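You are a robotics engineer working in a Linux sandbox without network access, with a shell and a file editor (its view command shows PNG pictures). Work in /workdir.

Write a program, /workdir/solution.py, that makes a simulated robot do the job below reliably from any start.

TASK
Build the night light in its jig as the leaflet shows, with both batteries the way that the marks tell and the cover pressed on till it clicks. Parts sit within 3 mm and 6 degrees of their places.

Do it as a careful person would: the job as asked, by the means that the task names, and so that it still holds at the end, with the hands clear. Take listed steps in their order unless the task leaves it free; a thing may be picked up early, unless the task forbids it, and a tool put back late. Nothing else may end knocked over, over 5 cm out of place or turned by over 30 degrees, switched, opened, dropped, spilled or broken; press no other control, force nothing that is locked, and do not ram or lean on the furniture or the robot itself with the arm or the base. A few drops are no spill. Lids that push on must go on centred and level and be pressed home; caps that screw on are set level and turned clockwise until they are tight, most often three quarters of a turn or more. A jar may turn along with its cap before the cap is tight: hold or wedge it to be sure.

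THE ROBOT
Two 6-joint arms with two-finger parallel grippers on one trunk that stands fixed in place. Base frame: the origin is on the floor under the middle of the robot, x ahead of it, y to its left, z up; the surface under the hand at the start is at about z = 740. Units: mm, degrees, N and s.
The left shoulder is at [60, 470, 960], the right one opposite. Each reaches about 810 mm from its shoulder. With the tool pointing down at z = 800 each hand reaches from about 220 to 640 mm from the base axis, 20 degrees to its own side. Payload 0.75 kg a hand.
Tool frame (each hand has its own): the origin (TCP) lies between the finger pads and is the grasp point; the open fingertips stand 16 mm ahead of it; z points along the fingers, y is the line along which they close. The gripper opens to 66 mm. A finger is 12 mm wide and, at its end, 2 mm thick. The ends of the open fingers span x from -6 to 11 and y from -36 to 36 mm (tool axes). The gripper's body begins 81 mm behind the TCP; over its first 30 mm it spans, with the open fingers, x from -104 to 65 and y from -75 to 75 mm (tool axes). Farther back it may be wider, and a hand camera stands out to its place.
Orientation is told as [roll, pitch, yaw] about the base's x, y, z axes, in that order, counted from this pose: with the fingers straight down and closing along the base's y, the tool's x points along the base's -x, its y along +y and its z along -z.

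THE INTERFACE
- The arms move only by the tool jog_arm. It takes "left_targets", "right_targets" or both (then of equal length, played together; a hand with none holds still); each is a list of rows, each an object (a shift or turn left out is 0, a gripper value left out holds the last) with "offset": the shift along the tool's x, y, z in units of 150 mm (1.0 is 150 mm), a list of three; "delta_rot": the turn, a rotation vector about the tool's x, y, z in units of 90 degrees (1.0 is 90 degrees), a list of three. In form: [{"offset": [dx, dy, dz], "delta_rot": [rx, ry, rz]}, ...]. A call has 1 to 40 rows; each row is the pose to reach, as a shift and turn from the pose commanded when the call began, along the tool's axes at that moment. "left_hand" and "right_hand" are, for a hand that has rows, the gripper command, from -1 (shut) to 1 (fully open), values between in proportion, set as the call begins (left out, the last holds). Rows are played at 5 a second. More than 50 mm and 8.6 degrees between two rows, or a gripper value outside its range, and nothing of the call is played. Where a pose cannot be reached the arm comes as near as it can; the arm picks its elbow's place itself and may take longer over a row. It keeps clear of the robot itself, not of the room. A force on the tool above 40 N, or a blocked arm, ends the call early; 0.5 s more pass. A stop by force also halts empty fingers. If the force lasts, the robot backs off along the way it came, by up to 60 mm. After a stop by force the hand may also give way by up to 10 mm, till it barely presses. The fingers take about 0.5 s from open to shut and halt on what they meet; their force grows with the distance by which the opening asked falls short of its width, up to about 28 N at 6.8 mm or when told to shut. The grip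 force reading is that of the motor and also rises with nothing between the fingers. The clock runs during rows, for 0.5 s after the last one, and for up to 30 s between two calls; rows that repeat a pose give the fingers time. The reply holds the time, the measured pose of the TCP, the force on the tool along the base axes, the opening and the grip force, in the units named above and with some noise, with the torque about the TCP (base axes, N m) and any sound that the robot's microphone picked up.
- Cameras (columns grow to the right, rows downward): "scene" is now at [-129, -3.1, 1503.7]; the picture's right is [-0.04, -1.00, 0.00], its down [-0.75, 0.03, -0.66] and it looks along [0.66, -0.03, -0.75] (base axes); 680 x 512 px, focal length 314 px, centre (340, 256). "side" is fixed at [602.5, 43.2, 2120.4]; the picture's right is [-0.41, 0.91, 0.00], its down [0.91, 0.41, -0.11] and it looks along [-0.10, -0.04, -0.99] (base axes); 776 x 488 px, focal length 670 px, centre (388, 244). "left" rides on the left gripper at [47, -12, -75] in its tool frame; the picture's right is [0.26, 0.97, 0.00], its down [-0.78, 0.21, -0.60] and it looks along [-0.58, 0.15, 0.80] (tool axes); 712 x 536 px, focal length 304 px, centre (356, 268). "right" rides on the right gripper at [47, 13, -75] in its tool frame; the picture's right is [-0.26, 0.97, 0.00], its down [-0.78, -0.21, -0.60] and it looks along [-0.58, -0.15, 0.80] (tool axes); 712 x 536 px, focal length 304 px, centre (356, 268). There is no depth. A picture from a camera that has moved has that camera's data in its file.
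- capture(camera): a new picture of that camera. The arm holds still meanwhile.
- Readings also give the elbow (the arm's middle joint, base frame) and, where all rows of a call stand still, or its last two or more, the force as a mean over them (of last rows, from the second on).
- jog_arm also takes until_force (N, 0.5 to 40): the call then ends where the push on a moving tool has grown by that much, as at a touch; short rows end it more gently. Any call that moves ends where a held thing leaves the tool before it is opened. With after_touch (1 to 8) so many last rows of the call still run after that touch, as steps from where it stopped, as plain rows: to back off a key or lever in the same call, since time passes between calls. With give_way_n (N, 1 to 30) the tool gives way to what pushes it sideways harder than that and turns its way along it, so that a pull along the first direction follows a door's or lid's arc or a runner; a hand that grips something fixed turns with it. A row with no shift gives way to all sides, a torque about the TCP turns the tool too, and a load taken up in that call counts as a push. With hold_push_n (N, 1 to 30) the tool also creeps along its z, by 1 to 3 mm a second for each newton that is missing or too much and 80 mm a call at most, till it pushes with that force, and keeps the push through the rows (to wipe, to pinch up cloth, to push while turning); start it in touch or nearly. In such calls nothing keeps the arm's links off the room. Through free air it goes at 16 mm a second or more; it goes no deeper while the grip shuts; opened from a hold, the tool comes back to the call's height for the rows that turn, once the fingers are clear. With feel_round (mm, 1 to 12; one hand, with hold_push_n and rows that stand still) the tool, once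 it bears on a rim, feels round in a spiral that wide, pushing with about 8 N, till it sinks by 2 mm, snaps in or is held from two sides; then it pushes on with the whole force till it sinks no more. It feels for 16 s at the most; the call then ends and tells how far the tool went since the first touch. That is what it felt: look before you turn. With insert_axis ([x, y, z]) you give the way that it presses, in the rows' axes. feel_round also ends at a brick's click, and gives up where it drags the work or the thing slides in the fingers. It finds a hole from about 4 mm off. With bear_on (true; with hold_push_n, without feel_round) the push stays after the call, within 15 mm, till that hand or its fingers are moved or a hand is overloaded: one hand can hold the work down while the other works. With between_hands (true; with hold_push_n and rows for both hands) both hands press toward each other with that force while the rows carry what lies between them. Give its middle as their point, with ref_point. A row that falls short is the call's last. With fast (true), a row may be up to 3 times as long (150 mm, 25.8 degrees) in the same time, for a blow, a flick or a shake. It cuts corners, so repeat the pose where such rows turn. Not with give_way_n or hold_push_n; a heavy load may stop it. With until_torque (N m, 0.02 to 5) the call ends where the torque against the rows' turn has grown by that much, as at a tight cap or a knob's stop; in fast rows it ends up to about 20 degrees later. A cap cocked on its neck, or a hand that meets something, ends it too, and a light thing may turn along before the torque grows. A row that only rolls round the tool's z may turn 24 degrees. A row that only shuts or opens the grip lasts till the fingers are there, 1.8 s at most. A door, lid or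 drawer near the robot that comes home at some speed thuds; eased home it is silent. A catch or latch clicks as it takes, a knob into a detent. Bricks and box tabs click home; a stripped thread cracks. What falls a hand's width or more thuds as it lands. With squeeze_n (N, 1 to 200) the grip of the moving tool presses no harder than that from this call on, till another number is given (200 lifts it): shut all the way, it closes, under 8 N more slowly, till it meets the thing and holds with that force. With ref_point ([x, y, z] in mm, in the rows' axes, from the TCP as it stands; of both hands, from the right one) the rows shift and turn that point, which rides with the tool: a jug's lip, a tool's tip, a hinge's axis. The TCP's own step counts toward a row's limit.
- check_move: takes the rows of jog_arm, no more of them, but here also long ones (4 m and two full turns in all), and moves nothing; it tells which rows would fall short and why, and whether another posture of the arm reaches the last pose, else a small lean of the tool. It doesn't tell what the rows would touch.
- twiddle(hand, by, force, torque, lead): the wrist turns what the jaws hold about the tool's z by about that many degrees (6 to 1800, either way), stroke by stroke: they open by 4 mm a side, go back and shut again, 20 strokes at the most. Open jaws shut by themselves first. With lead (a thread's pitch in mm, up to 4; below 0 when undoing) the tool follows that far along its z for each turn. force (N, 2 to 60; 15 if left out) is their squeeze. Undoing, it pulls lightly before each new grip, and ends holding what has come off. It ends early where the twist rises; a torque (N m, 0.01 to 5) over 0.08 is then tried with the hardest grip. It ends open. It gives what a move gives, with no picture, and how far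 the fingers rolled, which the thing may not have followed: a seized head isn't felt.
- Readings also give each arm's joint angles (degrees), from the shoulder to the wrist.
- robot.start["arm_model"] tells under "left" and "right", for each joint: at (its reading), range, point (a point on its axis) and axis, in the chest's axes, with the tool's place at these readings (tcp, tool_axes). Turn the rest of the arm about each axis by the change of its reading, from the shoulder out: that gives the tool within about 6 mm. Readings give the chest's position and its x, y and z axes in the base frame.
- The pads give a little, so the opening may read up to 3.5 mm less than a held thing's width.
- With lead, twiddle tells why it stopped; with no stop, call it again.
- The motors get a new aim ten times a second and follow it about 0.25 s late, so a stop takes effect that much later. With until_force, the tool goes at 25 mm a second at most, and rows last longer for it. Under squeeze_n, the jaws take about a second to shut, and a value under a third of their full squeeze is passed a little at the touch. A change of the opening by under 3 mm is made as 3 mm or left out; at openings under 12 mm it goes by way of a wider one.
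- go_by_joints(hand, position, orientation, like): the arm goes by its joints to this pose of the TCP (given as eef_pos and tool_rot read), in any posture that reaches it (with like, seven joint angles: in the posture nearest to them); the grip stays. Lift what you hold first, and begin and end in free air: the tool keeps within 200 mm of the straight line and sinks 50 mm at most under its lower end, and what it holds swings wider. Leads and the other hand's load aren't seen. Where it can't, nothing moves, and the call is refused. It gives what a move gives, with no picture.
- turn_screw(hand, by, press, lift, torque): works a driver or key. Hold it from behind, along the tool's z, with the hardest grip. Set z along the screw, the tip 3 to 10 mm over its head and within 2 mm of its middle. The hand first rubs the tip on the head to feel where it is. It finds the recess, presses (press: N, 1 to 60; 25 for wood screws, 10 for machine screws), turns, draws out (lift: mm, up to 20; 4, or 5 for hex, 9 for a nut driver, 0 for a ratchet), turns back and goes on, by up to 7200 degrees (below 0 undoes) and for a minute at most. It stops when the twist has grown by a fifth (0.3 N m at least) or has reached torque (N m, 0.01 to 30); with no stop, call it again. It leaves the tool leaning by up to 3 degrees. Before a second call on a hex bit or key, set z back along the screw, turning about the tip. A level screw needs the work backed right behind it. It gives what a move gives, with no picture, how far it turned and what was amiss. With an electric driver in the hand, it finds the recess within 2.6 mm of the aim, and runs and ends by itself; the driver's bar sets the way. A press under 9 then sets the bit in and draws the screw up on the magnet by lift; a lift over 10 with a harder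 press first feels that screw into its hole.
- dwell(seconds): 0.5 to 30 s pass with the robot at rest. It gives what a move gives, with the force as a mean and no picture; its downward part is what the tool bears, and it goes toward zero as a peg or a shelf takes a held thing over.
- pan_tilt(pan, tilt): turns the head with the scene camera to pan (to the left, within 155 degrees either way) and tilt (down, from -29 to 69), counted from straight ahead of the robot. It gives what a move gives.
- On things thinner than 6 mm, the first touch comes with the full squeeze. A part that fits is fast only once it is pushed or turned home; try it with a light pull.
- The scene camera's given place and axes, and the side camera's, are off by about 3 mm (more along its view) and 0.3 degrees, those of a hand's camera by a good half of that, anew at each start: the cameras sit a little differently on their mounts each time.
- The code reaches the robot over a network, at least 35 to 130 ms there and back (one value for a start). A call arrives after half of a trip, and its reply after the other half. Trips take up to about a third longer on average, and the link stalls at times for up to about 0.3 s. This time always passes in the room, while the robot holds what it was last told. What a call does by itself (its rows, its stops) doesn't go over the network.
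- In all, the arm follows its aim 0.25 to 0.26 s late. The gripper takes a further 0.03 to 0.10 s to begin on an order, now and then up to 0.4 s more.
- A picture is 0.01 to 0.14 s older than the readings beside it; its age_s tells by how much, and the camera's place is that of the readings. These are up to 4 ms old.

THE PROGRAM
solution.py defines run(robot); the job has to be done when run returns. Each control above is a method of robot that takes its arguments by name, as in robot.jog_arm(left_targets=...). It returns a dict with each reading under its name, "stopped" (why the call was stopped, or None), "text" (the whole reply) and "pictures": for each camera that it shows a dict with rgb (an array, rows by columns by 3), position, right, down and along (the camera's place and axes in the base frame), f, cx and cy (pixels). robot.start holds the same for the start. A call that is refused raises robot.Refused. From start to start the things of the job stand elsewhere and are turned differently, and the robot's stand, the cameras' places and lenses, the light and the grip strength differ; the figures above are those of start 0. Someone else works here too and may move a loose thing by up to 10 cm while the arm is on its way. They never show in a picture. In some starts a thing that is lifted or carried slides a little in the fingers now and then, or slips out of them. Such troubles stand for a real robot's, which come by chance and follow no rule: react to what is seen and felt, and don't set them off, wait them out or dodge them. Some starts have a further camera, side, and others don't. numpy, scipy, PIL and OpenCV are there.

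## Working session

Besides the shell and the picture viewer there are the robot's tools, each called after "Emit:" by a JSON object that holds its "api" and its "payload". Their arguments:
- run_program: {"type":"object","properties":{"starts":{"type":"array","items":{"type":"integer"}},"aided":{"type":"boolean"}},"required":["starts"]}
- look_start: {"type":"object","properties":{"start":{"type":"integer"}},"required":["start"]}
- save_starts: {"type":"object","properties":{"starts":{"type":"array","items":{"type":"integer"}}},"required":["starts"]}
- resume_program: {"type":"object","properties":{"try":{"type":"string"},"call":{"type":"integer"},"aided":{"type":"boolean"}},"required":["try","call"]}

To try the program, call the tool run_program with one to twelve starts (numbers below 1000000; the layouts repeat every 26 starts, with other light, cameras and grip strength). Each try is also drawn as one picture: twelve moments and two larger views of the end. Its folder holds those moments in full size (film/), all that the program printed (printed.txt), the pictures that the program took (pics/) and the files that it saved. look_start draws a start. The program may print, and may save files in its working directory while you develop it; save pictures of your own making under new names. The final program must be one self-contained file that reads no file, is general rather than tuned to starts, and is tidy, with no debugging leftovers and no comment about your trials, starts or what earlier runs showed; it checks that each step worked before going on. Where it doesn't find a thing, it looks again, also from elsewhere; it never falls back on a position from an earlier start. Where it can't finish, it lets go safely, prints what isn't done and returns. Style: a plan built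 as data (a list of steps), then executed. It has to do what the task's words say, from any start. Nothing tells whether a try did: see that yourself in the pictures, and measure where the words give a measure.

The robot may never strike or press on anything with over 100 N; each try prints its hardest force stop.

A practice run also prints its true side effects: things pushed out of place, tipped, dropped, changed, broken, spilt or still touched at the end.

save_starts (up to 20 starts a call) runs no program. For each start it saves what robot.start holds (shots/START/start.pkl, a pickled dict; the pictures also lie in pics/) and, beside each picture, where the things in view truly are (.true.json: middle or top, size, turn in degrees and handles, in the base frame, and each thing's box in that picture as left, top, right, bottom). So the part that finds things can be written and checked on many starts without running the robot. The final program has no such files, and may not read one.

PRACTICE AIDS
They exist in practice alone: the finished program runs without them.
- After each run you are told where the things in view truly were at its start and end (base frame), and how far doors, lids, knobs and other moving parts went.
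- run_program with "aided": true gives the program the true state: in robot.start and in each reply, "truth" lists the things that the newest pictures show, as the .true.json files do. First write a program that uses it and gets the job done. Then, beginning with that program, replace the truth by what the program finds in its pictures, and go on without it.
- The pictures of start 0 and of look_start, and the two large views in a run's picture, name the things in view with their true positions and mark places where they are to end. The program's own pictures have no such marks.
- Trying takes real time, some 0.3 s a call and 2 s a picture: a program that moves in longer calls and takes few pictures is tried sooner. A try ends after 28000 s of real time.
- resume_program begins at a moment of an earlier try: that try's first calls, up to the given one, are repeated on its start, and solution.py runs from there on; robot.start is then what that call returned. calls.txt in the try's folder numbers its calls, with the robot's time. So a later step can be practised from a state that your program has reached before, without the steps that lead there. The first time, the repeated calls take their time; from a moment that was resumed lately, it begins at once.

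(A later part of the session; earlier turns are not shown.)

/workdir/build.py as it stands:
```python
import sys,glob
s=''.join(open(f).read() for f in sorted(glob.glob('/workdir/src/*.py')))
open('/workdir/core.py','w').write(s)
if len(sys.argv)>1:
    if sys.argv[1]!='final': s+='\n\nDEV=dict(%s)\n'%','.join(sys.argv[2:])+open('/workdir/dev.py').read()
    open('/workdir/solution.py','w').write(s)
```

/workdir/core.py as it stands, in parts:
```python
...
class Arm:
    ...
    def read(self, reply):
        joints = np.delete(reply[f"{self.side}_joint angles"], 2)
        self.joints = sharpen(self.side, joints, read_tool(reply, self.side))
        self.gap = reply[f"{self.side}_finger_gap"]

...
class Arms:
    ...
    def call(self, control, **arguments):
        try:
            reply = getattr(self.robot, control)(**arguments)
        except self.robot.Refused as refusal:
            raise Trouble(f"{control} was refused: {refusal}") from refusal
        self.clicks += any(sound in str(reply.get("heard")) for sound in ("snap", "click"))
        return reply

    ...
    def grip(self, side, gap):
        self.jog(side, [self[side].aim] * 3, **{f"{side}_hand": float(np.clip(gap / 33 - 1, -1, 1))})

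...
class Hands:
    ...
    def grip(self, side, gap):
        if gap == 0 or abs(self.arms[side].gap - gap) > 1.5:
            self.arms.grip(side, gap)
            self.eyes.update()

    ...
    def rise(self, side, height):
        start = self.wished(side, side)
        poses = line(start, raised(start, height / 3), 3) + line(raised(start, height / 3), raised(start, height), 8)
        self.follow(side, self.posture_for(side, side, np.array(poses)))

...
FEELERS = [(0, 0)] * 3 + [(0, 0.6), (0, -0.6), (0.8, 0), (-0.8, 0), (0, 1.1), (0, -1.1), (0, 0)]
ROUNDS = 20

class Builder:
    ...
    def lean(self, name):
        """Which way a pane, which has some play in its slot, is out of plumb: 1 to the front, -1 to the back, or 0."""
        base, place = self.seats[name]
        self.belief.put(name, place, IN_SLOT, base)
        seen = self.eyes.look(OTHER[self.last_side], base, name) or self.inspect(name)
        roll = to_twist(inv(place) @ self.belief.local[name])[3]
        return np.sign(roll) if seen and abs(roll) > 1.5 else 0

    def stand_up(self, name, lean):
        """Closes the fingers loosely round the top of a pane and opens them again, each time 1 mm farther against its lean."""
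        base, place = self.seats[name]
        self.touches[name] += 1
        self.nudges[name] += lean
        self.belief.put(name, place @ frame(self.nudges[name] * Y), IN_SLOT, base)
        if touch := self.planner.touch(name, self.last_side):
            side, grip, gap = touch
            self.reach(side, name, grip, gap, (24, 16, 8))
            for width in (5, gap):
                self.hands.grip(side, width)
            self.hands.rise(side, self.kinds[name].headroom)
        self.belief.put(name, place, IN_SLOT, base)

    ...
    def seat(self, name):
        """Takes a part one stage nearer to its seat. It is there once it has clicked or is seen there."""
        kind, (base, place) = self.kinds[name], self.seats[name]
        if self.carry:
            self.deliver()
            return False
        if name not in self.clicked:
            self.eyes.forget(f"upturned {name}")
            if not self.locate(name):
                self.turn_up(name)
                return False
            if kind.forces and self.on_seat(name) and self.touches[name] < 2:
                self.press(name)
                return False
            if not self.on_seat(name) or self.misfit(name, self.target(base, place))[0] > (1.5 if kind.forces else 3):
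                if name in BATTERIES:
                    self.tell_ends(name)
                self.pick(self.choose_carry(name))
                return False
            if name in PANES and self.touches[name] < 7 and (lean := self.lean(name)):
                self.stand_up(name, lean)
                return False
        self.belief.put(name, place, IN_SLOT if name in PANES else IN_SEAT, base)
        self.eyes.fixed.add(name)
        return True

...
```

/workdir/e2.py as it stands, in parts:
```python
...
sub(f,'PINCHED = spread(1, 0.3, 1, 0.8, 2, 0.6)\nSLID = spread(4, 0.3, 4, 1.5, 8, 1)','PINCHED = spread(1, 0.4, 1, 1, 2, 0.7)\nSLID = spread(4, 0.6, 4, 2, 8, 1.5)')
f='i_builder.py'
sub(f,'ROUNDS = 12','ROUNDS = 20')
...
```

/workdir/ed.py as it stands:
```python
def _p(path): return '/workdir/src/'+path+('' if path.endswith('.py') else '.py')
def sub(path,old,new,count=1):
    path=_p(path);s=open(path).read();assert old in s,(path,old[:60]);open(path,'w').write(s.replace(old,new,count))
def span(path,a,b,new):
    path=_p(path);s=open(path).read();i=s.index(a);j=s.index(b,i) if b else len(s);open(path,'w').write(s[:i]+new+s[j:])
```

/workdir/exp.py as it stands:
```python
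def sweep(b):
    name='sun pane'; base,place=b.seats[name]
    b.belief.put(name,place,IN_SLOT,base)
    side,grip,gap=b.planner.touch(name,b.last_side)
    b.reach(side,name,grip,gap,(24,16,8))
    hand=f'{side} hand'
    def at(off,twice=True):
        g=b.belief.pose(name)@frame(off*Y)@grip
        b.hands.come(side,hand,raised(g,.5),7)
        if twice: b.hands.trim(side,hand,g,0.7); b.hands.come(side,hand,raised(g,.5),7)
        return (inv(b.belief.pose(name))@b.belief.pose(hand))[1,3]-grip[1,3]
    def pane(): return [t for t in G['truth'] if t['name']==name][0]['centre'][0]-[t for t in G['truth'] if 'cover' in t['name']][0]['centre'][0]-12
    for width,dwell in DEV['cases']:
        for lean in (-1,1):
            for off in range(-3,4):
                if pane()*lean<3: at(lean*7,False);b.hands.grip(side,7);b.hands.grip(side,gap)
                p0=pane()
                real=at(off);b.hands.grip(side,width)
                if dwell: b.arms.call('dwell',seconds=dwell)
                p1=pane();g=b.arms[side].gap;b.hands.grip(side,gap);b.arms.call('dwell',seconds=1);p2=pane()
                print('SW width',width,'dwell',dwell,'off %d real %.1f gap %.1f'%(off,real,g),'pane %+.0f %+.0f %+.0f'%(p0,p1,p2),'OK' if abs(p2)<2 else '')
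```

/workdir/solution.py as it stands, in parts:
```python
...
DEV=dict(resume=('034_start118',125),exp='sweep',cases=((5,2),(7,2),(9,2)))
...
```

```bash
cd /workdir && python - <<'E'
s=open('exp.py').read()
s=s.replace("""p1=pane();g=b.arms[side].gap;b.hands.grip(side,gap);b.arms.call('dwell',seconds=1);p2=pane()""",
"""p1=pane();g=b.arms[side].gap
                if how=='rise': b.hands.rise(side,30)
                b.hands.grip(side,gap);b.arms.call('dwell',seconds=1);p2=pane()""").replace("for width,dwell in DEV['cases']","for width,dwell,how in DEV['cases']").replace("'dwell',dwell,'off","'dwell',dwell,how,'off").replace("for off in range(-3,4):\n                if pane","for off in (-2,-1,-0.5,0,0.5,1,2):\n                if pane").replace("'off %d real","'off %.1f real")
open('exp.py','w').write(s)
E
python build.py dev "resume=('034_start112',118)" "exp='sweep'" "cases=((7,2,'open'),(7,0,'open'),(7,1,'rise'),(6,1,'rise'))"
```

```text
(no output)
```

Emit:
{"api": "resume_program", "payload": {"try": "034_start112", "call": 338, "aided": true}}

```text
start 112: the program ran to its end; ended at 1545 s after 500 calls; force stops 0; side effects: none; picture: runs/043_start112/film.png
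truly, at the start (base frame, mm): light bar middle [600.0, 210.0, 759.0], turned -90.0 degrees; meadow pane middle [535.0, -300.0, 776.0], turned -90.0 degrees; mountain pane middle [600.0, -300.0, 795.0], turned -90.0 degrees; sun pane middle [665.0, -300.0, 814.0], turned -90.0 degrees; battery middle [412.0, 53.0, 747.0], turned 42.0 degrees; battery middle [437.0, -106.0, 747.0], turned 114.0 degrees; wooden cover middle [470.0, 224.0, 767.0], turned -81.0 degrees; night light chassis middle [590.0, -50.0, 764.0], turned -90.0 degrees
truly, at the end (base frame, mm): meadow pane middle [578.0, -50.0, 815.0], turned -90.0 degrees; mountain pane middle [590.0, -50.0, 834.0], turned -90.0 degrees; sun pane middle [602.0, -50.0, 852.0], turned -90.0 degrees; wooden cover middle [590.0, -50.0, 775.0], turned 90.0 degrees; night light chassis middle [590.0, -50.0, 764.0], turned -90.0 degrees; leaflet middle [911.0, -153.0, 873.0], turned -84.0 degrees
calls 838 pictures 3 real 1242 cpu 7 MB 186
```

```bash
cd /workdir && grep SW runs/043_start112/dev.txt
```

```text
SW width 7 dwell 2 open off -2.0 real -1.9 gap 7.9 pane -4 -1 +0 OK
SW width 7 dwell 2 open off -1.0 real -0.6 gap 7.6 pane -4 +0 -4 
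SW width 7 dwell 2 open off -0.5 real -1.0 gap 7.2 pane -4 +0 +0 OK
SW width 7 dwell 2 open off 0.0 real -0.6 gap 6.8 pane -4 +0 +0 OK
SW width 7 dwell 2 open off 0.5 real 0.5 gap 7.0 pane -4 +0 +0 OK
SW width 7 dwell 2 open off 1.0 real 1.5 gap 6.1 pane -4 +0 +0 OK
SW width 7 dwell 2 open off 2.0 real 3.5 gap 7.0 pane -4 +1 -3 
SW width 7 dwell 2 open off -2.0 real -0.8 gap 7.9 pane +5 -2 -2 
SW width 7 dwell 2 open off -1.0 real -0.3 gap 7.6 pane +4 +0 -4 
SW width 7 dwell 2 open off -0.5 real -0.6 gap 7.9 pane +5 -2 -2 
SW width 7 dwell 2 open off 0.0 real 0.2 gap 7.9 pane +5 +0 -2 
SW width 7 dwell 2 open off 0.5 real 1.1 gap 7.9 pane +5 -1 -2 
SW width 7 dwell 2 open off 1.0 real 0.5 gap 7.4 pane +5 +0 -3 
SW width 7 dwell 2 open off 2.0 real 2.3 gap 7.7 pane +5 +1 +4 
SW width 7 dwell 0 open off -2.0 real -2.3 gap 6.8 pane -4 -1 +0 OK
SW width 7 dwell 0 open off -1.0 real -2.0 gap 7.2 pane -4 +0 +0 OK
SW width 7 dwell 0 open off -0.5 real -0.1 gap 6.7 pane -4 +0 +0 OK
SW width 7 dwell 0 open off 0.0 real 0.1 gap 6.8 pane -4 +1 +2 
SW width 7 dwell 0 open off 0.5 real 1.0 gap 7.7 pane -4 +0 -3 
SW width 7 dwell 0 open off 1.0 real 1.2 gap 7.6 pane -3 +1 -4 
SW width 7 dwell 0 open off 2.0 real 1.7 gap 7.2 pane -4 +0 +4 
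SW width 7 dwell 0 open off -2.0 real -1.5 gap 6.5 pane +4 +0 +3 
SW width 7 dwell 0 open off -1.0 real -1.7 gap 6.8 pane +3 -2 -2 
SW width 7 dwell 0 open off -0.5 real -0.6 gap 7.0 pane +5 +0 +5 
SW width 7 dwell 0 open off 0.0 real -1.1 gap 6.1 pane +5 +0 -4 
SW width 7 dwell 0 open off 0.5 real -0.2 gap 6.5 pane +0 +0 +0 OK
SW width 7 dwell 0 open off 1.0 real -0.2 gap 6.1 pane +5 +0 +0 OK
SW width 7 dwell 0 open off 2.0 real 1.8 gap 6.1 pane +5 +1 +5 
SW width 7 dwell 1 rise off -2.0 real -1.8 gap 6.8 pane -4 -1 +0 OK
SW width 7 dwell 1 rise off -1.0 real -1.2 gap 7.7 pane -4 -1 -4 
SW width 7 dwell 1 rise off -0.5 real -1.0 gap 7.4 pane -4 +0 +4 
SW width 7 dwell 1 rise off 0.0 real 1.1 gap 7.6 pane -4 +1 +3 
SW width 7 dwell 1 rise off 0.5 real 0.6 gap 6.7 pane -4 +0 +0 OK
SW width 7 dwell 1 rise off 1.0 real 1.7 gap 6.1 pane -3 +1 +0 OK
SW width 7 dwell 1 rise off 2.0 real 2.6 gap 6.8 pane -4 +0 +0 OK
SW width 7 dwell 1 rise off -2.0 real -1.3 gap 7.7 pane +5 -2 -3 
SW width 7 dwell 1 rise off -1.0 real -1.1 gap 6.8 pane +5 +0 -4 
SW width 7 dwell 1 rise off -0.5 real -0.6 gap 7.6 pane +5 -2 +0 OK
SW width 7 dwell 1 rise off 0.0 real -0.4 gap 6.5 pane +3 +0 +0 OK
SW width 7 dwell 1 rise off 0.5 real -0.1 gap 7.7 pane +4 +0 +0 OK
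SW width 7 dwell 1 rise off 1.0 real 0.3 gap 6.7 pane +3 -1 +0 OK
SW width 7 dwell 1 rise off 2.0 real 1.7 gap 6.7 pane +4 +0 +0 OK
SW width 6 dwell 1 rise off -2.0 real -2.7 gap 6.5 pane -4 -1 +0 OK
SW width 6 dwell 1 rise off -1.0 real -1.6 gap 5.9 pane -4 -2 +2 
SW width 6 dwell 1 rise off -0.5 real 0.1 gap 6.1 pane -4 +0 +0 OK
SW width 6 dwell 1 rise off 0.0 real 0.4 gap 6.5 pane -4 +0 +0 OK
SW width 6 dwell 1 rise off 0.5 real 1.2 gap 5.4 pane -4 +0 +0 OK
SW width 6 dwell 1 rise off 1.0 real 1.9 gap 5.8 pane -4 +0 +2 
SW width 6 dwell 1 rise off 2.0 real 2.3 gap 6.8 pane -4 +0 +0 OK
SW width 6 dwell 1 rise off -2.0 real -1.3 gap 5.2 pane +5 -1 +0 OK
SW width 6 dwell 1 rise off -1.0 real -1.3 gap 7.0 pane +5 -2 -4 
SW width 6 dwell 1 rise off -0.5 real -0.8 gap 5.9 pane +4 +0 -3 
SW width 6 dwell 1 rise off 0.0 real -0.6 gap 5.8 pane +5 +0 +0 OK
SW width 6 dwell 1 rise off 0.5 real 0.6 gap 6.8 pane +3 +0 -2 
SW width 6 dwell 1 rise off 1.0 real 0.1 gap 5.2 pane +5 +0 +5 
SW width 6 dwell 1 rise off 2.0 real 0.6 gap 6.7 pane +5 +0 +0 OK
```

```bash
cd /workdir && python - <<'E'
from ed import *
sub('i_builder','''        """Closes the fingers loosely round the top of a pane and opens them again, each time 1 mm farther against its lean."""''','''        """Lets a pane come to rest with its top loosely between the fingers, each time a little farther against its lean."""''')
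sub('i_builder','self.nudges[name] += lean\n','self.nudges[name] += 0.7 * lean\n')
sub('i_builder','''            for width in (5, gap):
                self.hands.grip(side, width)
''','''            self.hands.grip(side, 7)
            self.arms.call("dwell", seconds=2)
            self.hands.grip(side, gap)
''')
sub('i_builder','self.touches[name] < 7 and','self.touches[name] < 12 and')
sub('i_builder','ROUNDS = 20','ROUNDS = 24')
E
python build.py dev; cat src/a_geom.py src/e_belief.py
```

```text
"""Builds the night light: two batteries, the light bar, the cover and three panes, in the leaflet's order.

The head camera finds the things roughly. The hand cameras then match shape models to the edges that they
see, and one Kalman filter holds the poses of all things together with the errors of both arms. While one
hand sets a part, the other hand's camera watches from the far side.
"""
from collections import Counter
from dataclasses import dataclass, replace
from functools import lru_cache, partial
from itertools import permutations, product
from operator import attrgetter, itemgetter
from types import SimpleNamespace

import cv2
import numpy as np
from scipy.spatial.transform import Rotation

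# ---------------------------------------------------------------- geometry (mm, degrees)

X, Y, Z = np.eye(3)


def turn(vector):
    return Rotation.from_rotvec(vector, degrees=True).as_matrix()


def frame(position=(0, 0, 0), axes=np.eye(3)):
    pose = np.eye(4)
    pose[:3, :3], pose[:3, 3] = axes, position
    return pose


def inv(pose):
    return frame(-pose[:3, :3].T @ pose[:3, 3], pose[:3, :3].T)


def apply(pose, points):
    return np.asarray(points, float) @ pose[:3, :3].T + pose[:3, 3]


def to_twist(pose):
    return np.r_[pose[:3, 3], Rotation.from_matrix(pose[:3, :3]).as_rotvec(degrees=True)]


def from_twist(twist):
    return frame(twist[:3], turn(twist[3:]))


def swing(axis, degrees):
    """Turns about the x, y or z axis (0, 1, 2) for any array of angles."""
    angle = np.radians(degrees)
    pose = np.tile(np.eye(4), np.shape(angle) + (1, 1))
    i, j = (axis + 1) % 3, (axis + 2) % 3
    pose[..., i, i] = pose[..., j, j] = np.cos(angle)
    pose[..., j, i], pose[..., i, j] = np.sin(angle), -np.sin(angle)
    return pose


def placed(x, y, z, yaw=0.0):
    return frame((x, y, z)) @ swing(2, yaw)


def raised(pose, rise):
    return frame(rise * Z) @ pose


def adjoint(pose):
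    """Carries a small twist from a frame to the one in which that frame's pose is given."""
    axes = pose[:3, :3]
    return np.block([[axes, np.radians(np.cross(pose[:3, 3], axes.T).T)], [np.zeros((3, 3)), axes]])


def spread(*deviations):
    return np.diag(np.square(deviations, dtype=float))


def unit(vector):
    return vector / np.maximum(np.linalg.norm(vector, axis=-1, keepdims=True), 1e-12)


def apart(a, b):
    """Distance and angle between two poses."""
    twist = to_twist(inv(a) @ b)
    return np.linalg.norm(twist[:3]), np.linalg.norm(twist[3:])


def heading(pose):
    return np.degrees(np.arctan2(pose[1, 0], pose[0, 0]))


# ---------------------------------------------------------------- shapes

# Colours as shares of the table's white, and how far brightness (as a logarithm) and hue may stray.
PAINTS = {
    "table": ((0.85, 0.85, 0.85), 0.45, 0.045),
    "wood": ((0.82, 0.63, 0.37), 0.45, 0.045),
    "black": ((0.19, 0.19, 0.20), 0.55, 0.05),
    "red": ((0.95, 0.33, 0.26), 0.5, 0.12),
    "white": ((0.95, 0.95, 0.95), 0.4, 0.05),
    "metal": ((0.62, 0.60, 0.60), 0.6, 0.05),
    "brown": ((0.48, 0.32, 0.25), 0.5, 0.045),
    "slot": ((0.10, 0.08, 0.06), 0.6, 0.08),
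    "cell": ((0.17, 0.46, 0.28), 0.55, 0.07),
    "led": ((0.98, 0.80, 0.25), 0.35, 0.09),
    "green": ((0.30, 0.56, 0.26), 0.5, 0.06),
    "blue": ((0.22, 0.38, 0.75), 0.5, 0.08),
    "yellow": ((0.95, 0.77, 0.18), 0.45, 0.06),
    "walnut": ((0.42, 0.29, 0.22), 0.3, 0.025),
    "moss": ((0.26, 0.50, 0.33), 0.5, 0.055),
    "glow": ((1.05, 1.02, 0.94), 0.1, 0.013),
    "steel": ((0.67, 0.61, 0.56), 0.16, 0.02),
    "zinc": ((0.69, 0.67, 0.645), 0.12, 0.022),
    "paper": ((0.95, 0.95, 0.95), 0.14, 0.03),
    "finger": ((0.19, 0.19, 0.19), 0.7, 0.05),
    "unknown": ((0.5, 0.5, 0.5), 1e3, 1e3),
}
PAINT = {name: index for index, name in enumerate(PAINTS)}


class Solid:
    """A convex body between two rings of corners."""

    def __init__(self, low, high, paint, traced=True):
        n = len(low)
        self.corners = np.vstack([low, high]).astype(float)
        self.paint, self.traced = PAINT[paint], traced
        low, high = self.corners[:n], self.corners[n:]
        i, j = np.arange(n), (np.arange(n) + 1) % n
        caps = [np.cross(ring, ring[j]).sum(0) for ring in (low, high)]
        normals = unit(np.vstack([np.cross(high[j] - low, high - low[j]), caps]))
        anchors = np.vstack([(low + low[j] + high + high[j]) / 4, low[0], high[0]])
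        self.centre = self.corners.mean(0)
        self.radius = np.linalg.norm(self.corners - self.centre, axis=1).max()
        self.normals = normals * np.sign(np.sum(normals * (anchors - self.centre), 1))[:, None]
        self.offsets = (self.normals @ self.corners.T).max(1)
        self.edges = self.corners[np.vstack([np.c_[i, j], np.c_[i, j] + n, np.c_[i, i + n]])]
        self.faces = np.vstack([np.c_[i, i * 0 + n], np.c_[i, i * 0 + n + 1], np.c_[(i - 1) % n, i]])

    def cast(self, origin, rays):
        """How far along each unit ray the solid begins."""
        slope = rays @ self.normals.T
        reach = (self.offsets - self.normals @ origin) / np.where(np.abs(slope) < 1e-12, 1e-12, slope)
        enter = np.where(slope < 0, reach, 0).max(1)
        leave = np.where(slope >= 0, reach, np.inf).min(1)
        return np.where(enter < leave, enter, np.inf)

    def outline(self, eye):
        """The edges that may show from the eye: contours and sharp creases."""
        front = (self.normals @ eye > self.offsets)[self.faces]
        sharp = np.sum(self.normals[self.faces[:, 0]] * self.normals[self.faces[:, 1]], 1) < 0.8
        return np.flatnonzero((front[:, 0] != front[:, 1]) | (front.all(1) & sharp))

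    def clearance(self, points):
        """A lower bound of each point's distance; below zero inside."""
        return (points @ self.normals.T - self.offsets).max(-1)


def prism(outline, axis, start, end, paint, traced=True):
    rings = [np.insert(np.asarray(outline, float), axis, level, axis=1) for level in (start, end)]
    return Solid(*rings, paint, traced)


def box(x, y, length, width, bottom, top, paint, traced=True):
    outline = np.array([[-1, -1], [1, -1], [1, 1], [-1, 1]]) * [length / 2, width / 2] + [x, y]
    return prism(outline, 2, bottom, top, paint, traced)


def mark(x, y, length, width, level, paint):
    return box(x, y, length, width, level - 0.02, level + 0.02, paint)


def circle(a, b, radius, corners=12):
    angles = np.arange(corners) * 2 * np.pi / corners
    return np.c_[a + radius * np.cos(angles), b + radius * np.sin(angles)]


def cast(scene, eye, rays):
    """Distance and paint of what each ray meets first in a list of (solids, pose)."""
    depth, paint = np.full(len(rays), np.inf), np.full(len(rays), PAINT["unknown"])
    for solids, pose in scene:
        origin, local = apply(inv(pose), eye), rays @ pose[:3, :3]
        towards = np.array([solid.centre for solid in solids]) - origin
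        slack = np.sum(towards ** 2, 1) - np.array([solid.radius for solid in solids]) ** 2
        near = (towards @ local.T > np.sqrt(np.maximum(slack, 0))[:, None]) | (slack <= 0)[:, None]
        for solid, chosen in zip(solids, near):
            chosen = np.flatnonzero(chosen)
            if len(chosen):
                distance = solid.cast(origin, local[chosen])
                first = distance < depth[chosen]
                depth[chosen[first]], paint[chosen[first]] = distance[first], solid.paint
    return depth, paint


# ---------------------------------------------------------------- what is where

JOINT_ERRORS = spread(0.6, 0.7, 1.2, 2.0, 2.0, 4.0)
HAND_PLAY = spread(0.5, 0.5, 0.5, 0.2, 0.2, 0.2)
MOUNT_ERROR = spread(1.5, 1.5, 3.0, 0.2, 0.2, 0.2)
MODEL_ERROR = spread(0.1, 0.1, 0.15, 0.15, 0.1, 0.08)


class Belief:
    """A Kalman filter over a tree of frames, with six numbers to each.

    "left" is that arm, with the errors of its joint readings; "left hand" is the true tool, which has some
    play of its own; "left camera" rides on it. A thing hangs on the base frame or on the hand that holds it.
    """

    def __init__(self, arms):
        self.local, self.parent, self.slot, self.doubt = {}, {}, {}, np.zeros((0, 0))
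        self.joints = {side: arms[side].joints for side in SIDES}
        for side in SIDES:
            self.put(side, np.zeros(6), JOINT_ERRORS)
            self.put(f"{side} hand", np.eye(4), HAND_PLAY, side)

    def put(self, name, local, doubt, parent=None):
        if name not in self.slot:
            self.slot[name] = slice(len(self.doubt), len(self.doubt) + 6)
            self.doubt = np.pad(self.doubt, (0, 6))
        self.local[name], self.parent[name], slot = local, parent, self.slot[name]
        self.doubt[slot] = self.doubt[:, slot] = 0
        self.doubt[slot, slot] = doubt

    def forget(self, name):
        self.local.pop(name, None)

    def hang(self, name, parent, doubt):
        """Lets a thing ride on another frame from now on, where it is."""
        slopes, local = self.slopes(parent, name), self.relative(parent, name)
        shared, slot = slopes @ self.doubt, self.slot[name]
        own = shared @ slopes.T
        self.doubt[slot], self.doubt[:, slot] = shared, shared.T
        self.doubt[slot, slot] = own + doubt
        self.local[name], self.parent[name] = local, parent

    def loosen(self, name, doubt):
        self.doubt[self.slot[name], self.slot[name]] += doubt

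    def follow(self, side, joints):
        """Takes new joint readings; the farther the hand went, the less its former play tells."""
        way, angle = apart(tool_at(side, self.joints[side]), tool_at(side, joints))
        kept, hand = np.exp(-way / 120 - angle / 30 - 0.003), f"{side} hand"
        self.joints[side], self.local[hand] = joints, from_twist(kept * to_twist(self.local[hand]))
        self.doubt[self.slot[hand]] *= kept
        self.doubt[:, self.slot[hand]] *= kept
        self.loosen(hand, (1 - kept ** 2) * HAND_PLAY)

    def pose(self, name):
        if name is None:
            return np.eye(4)
        if name in SIDES:
            return tool_at(name, self.joints[name] + self.local[name])
        return self.pose(self.parent[name]) @ self.local[name]

    def relative(self, viewer, name):
        return inv(self.pose(viewer)) @ self.pose(name)

    def slopes(self, viewer, name):
        """How the pose of a thing, as seen from the viewer, depends on all the numbers."""
        pose, slopes = self.pose(name), np.zeros((6, len(self.doubt)))
        for node, sign in ((name, 1), (viewer, -1)):
            while node is not None:
                slopes[:, self.slot[node]] += sign * (
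                    joint_slopes(node, self.joints[node] + self.local[node], pose) if node in SIDES
                    else adjoint(inv(pose) @ self.pose(node)))
                node = self.parent[node]
        return slopes

    def relative_doubt(self, viewer, name):
        slopes = self.slopes(viewer, name)
        return slopes @ self.doubt @ slopes.T

    def tell(self, viewer, name, pose, deviations):
        """Takes in a pose that is known without a picture."""
        self.learn(viewer, name, SimpleNamespace(pose=pose, knowledge=np.linalg.inv(spread(*deviations)), pull=np.zeros(6)))

    def learn(self, viewer, name, fit):
        """Takes in what a fit has measured."""
        blunt = np.linalg.inv(np.eye(6) + fit.knowledge @ MODEL_ERROR)
        knowledge, pull = blunt @ fit.knowledge, blunt @ fit.pull
        start, change = dict(self.local), np.zeros(len(self.doubt))
        for _ in range(3):
            slopes = self.slopes(viewer, name)
            shared = self.doubt @ slopes.T
            gain = shared @ np.linalg.inv(np.eye(6) + knowledge @ slopes @ shared)
            error = to_twist(inv(self.relative(viewer, name)) @ fit.pose) + slopes @ change
            change = gain @ (knowledge @ error + pull)
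            for node, local in start.items():
                step = change[self.slot[node]]
                self.local[node] = local + step if node in SIDES else local @ from_twist(step)
        self.doubt = self.doubt - gain @ knowledge @ shared.T
        self.doubt = (self.doubt + self.doubt.T) / 2
```

Emit:
{"api": "run_program", "payload": {"starts": [136,138,144,145,122,123,124,125,126,127,128,131], "aided": true}}

```text
start 136: the program ran to its end; ended at 592 s after 343 calls; force stops 0; side effects: none; picture: runs/044_start136/film.png
truly, at the start (base frame, mm): light bar middle [600.0, 260.0, 759.0], turned -90.0 degrees; meadow pane middle [535.0, -250.0, 776.0], turned -90.0 degrees; mountain pane middle [600.0, -250.0, 795.0], turned -90.0 degrees; sun pane middle [665.0, -250.0, 814.0], turned -90.0 degrees; battery middle [453.0, 90.0, 747.0], turned 44.0 degrees; battery middle [473.0, -106.0, 747.0], turned 133.0 degrees; wooden cover middle [670.0, 260.0, 769.0], turned -90.0 degrees; night light chassis middle [590.0, 0.0, 764.0], turned -90.0 degrees
truly, at the end (base frame, mm): light bar middle [590.0, 0.0, 777.0], turned -90.0 degrees; meadow pane middle [578.0, -1.0, 815.0], turned -90.0 degrees; mountain pane middle [590.0, 0.0, 834.0], turned -90.0 degrees; sun pane middle [602.0, 0.0, 852.0], turned -90.0 degrees; battery middle [590.0, 29.0, 765.0], turned -91.0 degrees; battery middle [590.0, -29.0, 765.0], turned -90.0 degrees; wooden cover middle [590.0, 0.0, 775.0], turned -90.0 degrees
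The night light is built.
calls 343 pictures 122 real 1246 cpu 47 MB 269

start 138: the program ran to its end; ended at 626 s after 367 calls; force stops 0; side effects: none; picture: runs/044_start138/film.png
truly, at the start (base frame, mm): light bar middle [600.0, 210.0, 759.0], turned -90.0 degrees; meadow pane middle [535.0, -300.0, 776.0], turned -90.0 degrees; mountain pane middle [600.0, -300.0, 795.0], turned -90.0 degrees; sun pane middle [665.0, -300.0, 814.0], turned -90.0 degrees; battery middle [412.0, 53.0, 747.0], turned 42.0 degrees; battery middle [437.0, -106.0, 747.0], turned 114.0 degrees; wooden cover middle [470.0, 224.0, 767.0], turned -81.0 degrees; night light chassis middle [590.0, -50.0, 764.0], turned -90.0 degrees
truly, at the end (base frame, mm): light bar middle [590.0, -50.0, 777.0], turned -90.0 degrees; meadow pane middle [577.0, -49.0, 815.0], turned -90.0 degrees; mountain pane middle [590.0, -50.0, 834.0], turned -90.0 degrees; sun pane middle [602.0, -49.0, 852.0], turned -90.0 degrees; battery middle [590.0, -21.0, 765.0], turned -90.0 degrees; battery middle [590.0, -79.0, 765.0], turned -90.0 degrees; wooden cover middle [590.0, -50.0, 775.0], turned 90.0 degrees
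The night light is built.
calls 367 pictures 127 real 1258 cpu 65 MB 313

start 144: the program ran to its end; ended at 642 s after 381 calls; force stops 0; side effects: none; picture: runs/044_start144/film.png
truly, at the start (base frame, mm): light bar middle [600.0, 210.0, 759.0], turned -90.0 degrees; meadow pane middle [535.0, -300.0, 776.0], turned -90.0 degrees; mountain pane middle [600.0, -300.0, 795.0], turned -90.0 degrees; sun pane middle [665.0, -300.0, 814.0], turned -90.0 degrees; battery middle [446.0, -53.0, 747.0], turned 100.0 degrees; battery middle [662.0, 211.0, 755.0], turned -12.0 degrees; wooden cover middle [454.0, 207.0, 766.0], turned 73.0 degrees; night light chassis middle [590.0, -50.0, 764.0], turned -90.0 degrees
truly, at the end (base frame, mm): light bar middle [589.0, -50.0, 777.0], turned -90.0 degrees; meadow pane middle [578.0, -50.0, 815.0], turned -90.0 degrees; mountain pane middle [590.0, -49.0, 834.0], turned -90.0 degrees; sun pane middle [601.0, -50.0, 852.0], turned -90.0 degrees; battery middle [590.0, -79.0, 766.0], turned -90.0 degrees; battery middle [590.0, -21.0, 766.0], turned -90.0 degrees; wooden cover middle [589.0, -50.0, 775.0], turned 90.0 degrees
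The night light is built.
calls 381 pictures 137 real 1301 cpu 68 MB 305

start 145: the program ran to its end; ended at 686 s after 376 calls; force stops 0; side effects: none; picture: runs/044_start145/film.png
truly, at the start (base frame, mm): light bar middle [600.0, 210.0, 759.0], turned -90.0 degrees; meadow pane middle [535.0, -300.0, 776.0], turned -90.0 degrees; mountain pane middle [600.0, -300.0, 795.0], turned -90.0 degrees; sun pane middle [665.0, -300.0, 814.0], turned -90.0 degrees; battery middle [471.0, 78.0, 747.0], turned -175.0 degrees; battery middle [491.0, 163.0, 755.0], turned -173.0 degrees; wooden cover middle [403.0, -52.0, 761.0], turned 128.0 degrees; night light chassis middle [590.0, -50.0, 764.0], turned -90.0 degrees
truly, at the end (base frame, mm): light bar middle [590.0, -49.0, 777.0], turned -90.0 degrees; meadow pane middle [578.0, -50.0, 815.0], turned -90.0 degrees; mountain pane middle [590.0, -50.0, 834.0], turned -90.0 degrees; sun pane middle [602.0, -50.0, 852.0], turned -90.0 degrees; battery middle [590.0, -79.0, 765.0], turned -90.0 degrees; battery middle [590.0, -21.0, 765.0], turned -90.0 degrees; wooden cover middle [590.0, -50.0, 775.0], turned 90.0 degrees
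The night light is built.
calls 376 pictures 129 real 1374 cpu 59 MB 313

start 122: the program ran to its end; ended at 470 s after 283 calls; force stops 0; side effects: none; picture: runs/044_start122/film.png
truly, at the start (base frame, mm): light bar middle [550.0, 260.0, 759.0], turned -90.0 degrees; meadow pane middle [485.0, -250.0, 776.0], turned -90.0 degrees; mountain pane middle [550.0, -250.0, 795.0], turned -90.0 degrees; sun pane middle [615.0, -250.0, 814.0], turned -90.0 degrees; battery middle [372.0, -8.0, 747.0], turned 156.0 degrees; battery middle [471.0, 149.0, 752.0], turned -75.0 degrees; wooden cover middle [705.0, 251.0, 767.0], turned -15.0 degrees; night light chassis middle [540.0, 0.0, 764.0], turned -90.0 degrees
truly, at the end (base frame, mm): light bar middle [540.0, 0.0, 777.0], turned -90.0 degrees; meadow pane middle [528.0, 0.0, 815.0], turned -90.0 degrees; mountain pane middle [541.0, 0.0, 834.0], turned -90.0 degrees; sun pane middle [553.0, 0.0, 852.0], turned -90.0 degrees; battery middle [540.0, -29.0, 766.0], turned -91.0 degrees; battery middle [540.0, 29.0, 766.0], turned -89.0 degrees; wooden cover middle [540.0, 0.0, 775.0], turned -90.0 degrees
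The night light is built.
calls 283 pictures 106 real 971 cpu 38 MB 265

start 123: the program ran to its end; ended at 645 s after 364 calls; force stops 0; side effects: none; picture: runs/044_start123/film.png
truly, at the start (base frame, mm): light bar middle [550.0, 160.0, 759.0], turned -90.0 degrees; meadow pane middle [485.0, -350.0, 776.0], turned -90.0 degrees; mountain pane middle [550.0, -350.0, 795.0], turned -90.0 degrees; sun pane middle [615.0, -350.0, 814.0], turned -90.0 degrees; battery middle [333.0, 159.0, 747.0], turned -72.0 degrees; battery middle [618.0, 276.0, 752.0], turned 80.0 degrees; wooden cover middle [664.0, 111.0, 769.0], turned 116.0 degrees
truly, at the end (base frame, mm): light bar middle [540.0, -99.0, 777.0], turned -90.0 degrees; meadow pane middle [529.0, -99.0, 815.0], turned -90.0 degrees; mountain pane middle [541.0, -99.0, 834.0], turned -90.0 degrees; sun pane middle [553.0, -99.0, 852.0], turned -90.0 degrees; battery middle [541.0, -129.0, 765.0], turned -90.0 degrees; battery middle [540.0, -71.0, 765.0], turned -90.0 degrees; wooden cover middle [540.0, -100.0, 775.0], turned 90.0 degrees
The night light is built.
calls 364 pictures 123 real 1263 cpu 70 MB 310

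start 124: the program ran to its end; ended at 532 s after 293 calls; force stops 0; side effects: none; picture: runs/044_start124/film.png
truly, at the start (base frame, mm): light bar middle [550.0, 160.0, 759.0], turned -90.0 degrees; meadow pane middle [485.0, -350.0, 776.0], turned -90.0 degrees; mountain pane middle [550.0, -350.0, 795.0], turned -90.0 degrees; sun pane middle [615.0, -350.0, 814.0], turned -90.0 degrees; battery middle [440.0, -101.0, 747.0], turned 180.0 degrees; battery middle [360.0, 52.0, 747.0], turned -131.0 degrees; wooden cover middle [643.0, -114.0, 761.0], turned -95.0 degrees; night light chassis middle [540.0, -100.0, 764.0], turned -90.0 degrees
truly, at the end (base frame, mm): light bar middle [540.0, -100.0, 777.0], turned -90.0 degrees; meadow pane middle [528.0, -99.0, 815.0], turned -90.0 degrees; mountain pane middle [541.0, -99.0, 834.0], turned -90.0 degrees; sun pane middle [553.0, -99.0, 852.0], turned -90.0 degrees; battery middle [541.0, -129.0, 765.0], turned -90.0 degrees; battery middle [541.0, -71.0, 766.0], turned -90.0 degrees; wooden cover middle [540.0, -100.0, 775.0], turned -90.0 degrees
The night light is built.
calls 293 pictures 107 real 1098 cpu 59 MB 305

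start 125: the program ran to its end; ended at 522 s after 315 calls; force stops 0; side effects: none; picture: runs/044_start125/film.png
truly, at the start (base frame, mm): light bar middle [550.0, 260.0, 759.0], turned -90.0 degrees; meadow pane middle [485.0, -250.0, 776.0], turned -90.0 degrees; mountain pane middle [550.0, -250.0, 795.0], turned -90.0 degrees; sun pane middle [615.0, -250.0, 814.0], turned -90.0 degrees; battery middle [457.0, 199.0, 755.0], turned -101.0 degrees; battery middle [362.0, -11.0, 747.0], turned 41.0 degrees; wooden cover middle [677.0, 296.0, 768.0], turned 28.0 degrees; night light chassis middle [540.0, 0.0, 764.0], turned -90.0 degrees
truly, at the end (base frame, mm): light bar middle [540.0, -1.0, 777.0], turned -90.0 degrees; meadow pane middle [528.0, 0.0, 815.0], turned -90.0 degrees; mountain pane middle [540.0, 0.0, 834.0], turned -90.0 degrees; sun pane middle [552.0, 0.0, 852.0], turned -90.0 degrees; battery middle [540.0, 29.0, 765.0], turned -90.0 degrees; battery middle [540.0, -29.0, 765.0], turned -90.0 degrees; wooden cover middle [540.0, 0.0, 775.0], turned -90.0 degrees
The night light is built.
calls 315 pictures 116 real 1101 cpu 39 MB 270

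start 126: the program ran to its end; ended at 524 s after 298 calls; force stops 0; side effects: none; picture: runs/044_start126/film.png
truly, at the start (base frame, mm): light bar middle [550.0, 260.0, 759.0], turned -90.0 degrees; meadow pane middle [485.0, -250.0, 776.0], turned -90.0 degrees; mountain pane middle [550.0, -250.0, 795.0], turned -90.0 degrees; sun pane middle [615.0, -250.0, 814.0], turned -90.0 degrees; battery middle [451.0, 199.0, 755.0], turned 40.0 degrees; battery middle [432.0, 32.0, 747.0], turned 121.0 degrees; wooden cover middle [348.0, 84.0, 761.0], turned -88.0 degrees; night light chassis middle [540.0, 0.0, 764.0], turned -90.0 degrees
truly, at the end (base frame, mm): light bar middle [540.0, 0.0, 777.0], turned -90.0 degrees; meadow pane middle [528.0, 0.0, 815.0], turned -90.0 degrees; mountain pane middle [540.0, 0.0, 834.0], turned -90.0 degrees; sun pane middle [552.0, -1.0, 852.0], turned -90.0 degrees; battery middle [540.0, 29.0, 766.0], turned -90.0 degrees; battery middle [540.0, -29.0, 765.0], turned -90.0 degrees; wooden cover middle [540.0, 0.0, 775.0], turned -90.0 degrees
The night light is built.
calls 298 pictures 107 real 1058 cpu 43 MB 265

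start 127: the program ran to its end; ended at 610 s after 343 calls; force stops 0; side effects: none; picture: runs/044_start127/film.png
truly, at the start (base frame, mm): light bar middle [550.0, 260.0, 759.0], turned -90.0 degrees; meadow pane middle [485.0, -250.0, 776.0], turned -90.0 degrees; mountain pane middle [550.0, -250.0, 795.0], turned -90.0 degrees; sun pane middle [615.0, -250.0, 814.0], turned -90.0 degrees; battery middle [692.0, 266.0, 747.0], turned 154.0 degrees; battery middle [608.0, 252.0, 755.0], turned 88.0 degrees; wooden cover middle [326.0, 59.0, 761.0], turned 171.0 degrees; night light chassis middle [540.0, 0.0, 764.0], turned -90.0 degrees
truly, at the end (base frame, mm): light bar middle [540.0, -1.0, 777.0], turned -90.0 degrees; meadow pane middle [528.0, 0.0, 815.0], turned -90.0 degrees; mountain pane middle [540.0, 0.0, 834.0], turned -91.0 degrees; sun pane middle [551.0, 0.0, 852.0], turned -90.0 degrees; battery middle [540.0, 29.0, 765.0], turned -90.0 degrees; battery middle [540.0, -29.0, 765.0], turned -90.0 degrees; wooden cover middle [540.0, 0.0, 775.0], turned -90.0 degrees
The night light is built.
calls 343 pictures 122 real 1225 cpu 51 MB 280

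start 128: the program ran to its end; ended at 534 s after 304 calls; force stops 0; side effects: none; picture: runs/044_start128/film.png
truly, at the start (base frame, mm): light bar middle [550.0, 260.0, 759.0], turned -90.0 degrees; meadow pane middle [485.0, -250.0, 776.0], turned -90.0 degrees; mountain pane middle [550.0, -250.0, 795.0], turned -90.0 degrees; sun pane middle [615.0, -250.0, 814.0], turned -90.0 degrees; battery middle [428.0, 55.0, 747.0], turned -21.0 degrees; battery middle [656.0, 128.0, 747.0], turned -98.0 degrees; wooden cover middle [632.0, 301.0, 769.0], turned -89.0 degrees; night light chassis middle [540.0, 0.0, 764.0], turned -90.0 degrees
truly, at the end (base frame, mm): light bar middle [540.0, 0.0, 777.0], turned -90.0 degrees; meadow pane middle [528.0, 1.0, 815.0], turned -90.0 degrees; mountain pane middle [540.0, 1.0, 834.0], turned -90.0 degrees; sun pane middle [552.0, 0.0, 852.0], turned -90.0 degrees; battery middle [540.0, -29.0, 765.0], turned -90.0 degrees; battery middle [540.0, 29.0, 765.0], turned -90.0 degrees; wooden cover middle [540.0, 0.0, 775.0], turned -90.0 degrees
The night light is built.
calls 304 pictures 111 real 1125 cpu 41 MB 268

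start 131: the program ran to its end; ended at 1506 s after 617 calls; force stops 0; side effects: none; picture: runs/044_start131/film.png
truly, at the start (base frame, mm): light bar middle [550.0, 160.0, 759.0], turned -90.0 degrees; meadow pane middle [485.0, -350.0, 776.0], turned -90.0 degrees; mountain pane middle [550.0, -350.0, 795.0], turned -90.0 degrees; sun pane middle [615.0, -350.0, 814.0], turned -90.0 degrees; battery middle [414.0, -134.0, 747.0], turned -63.0 degrees; battery middle [402.0, -203.0, 747.0], turned 13.0 degrees; wooden cover middle [643.0, -108.0, 761.0], turned 98.0 degrees; night light chassis middle [540.0, -100.0, 764.0], turned -90.0 degrees
truly, at the end (base frame, mm): light bar middle [539.0, -100.0, 777.0], turned -90.0 degrees; meadow pane middle [485.0, -350.0, 776.0], turned -90.0 degrees; mountain pane middle [554.0, -351.0, 795.0], turned -90.0 degrees; sun pane middle [621.0, -351.0, 814.0], turned -90.0 degrees; battery middle [540.0, -71.0, 765.0], turned -90.0 degrees; battery middle [540.0, -129.0, 765.0], turned -90.0 degrees; wooden cover middle [628.0, -230.0, 768.0], turned 7.0 degrees
Stopped because the cover is nowhere to be seen. Not done: fit the cover; fit the meadow pane; fit the mountain pane; fit the sun pane; take the hands clear
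calls 617 pictures 257 real 2676 cpu 535 MB 346
```

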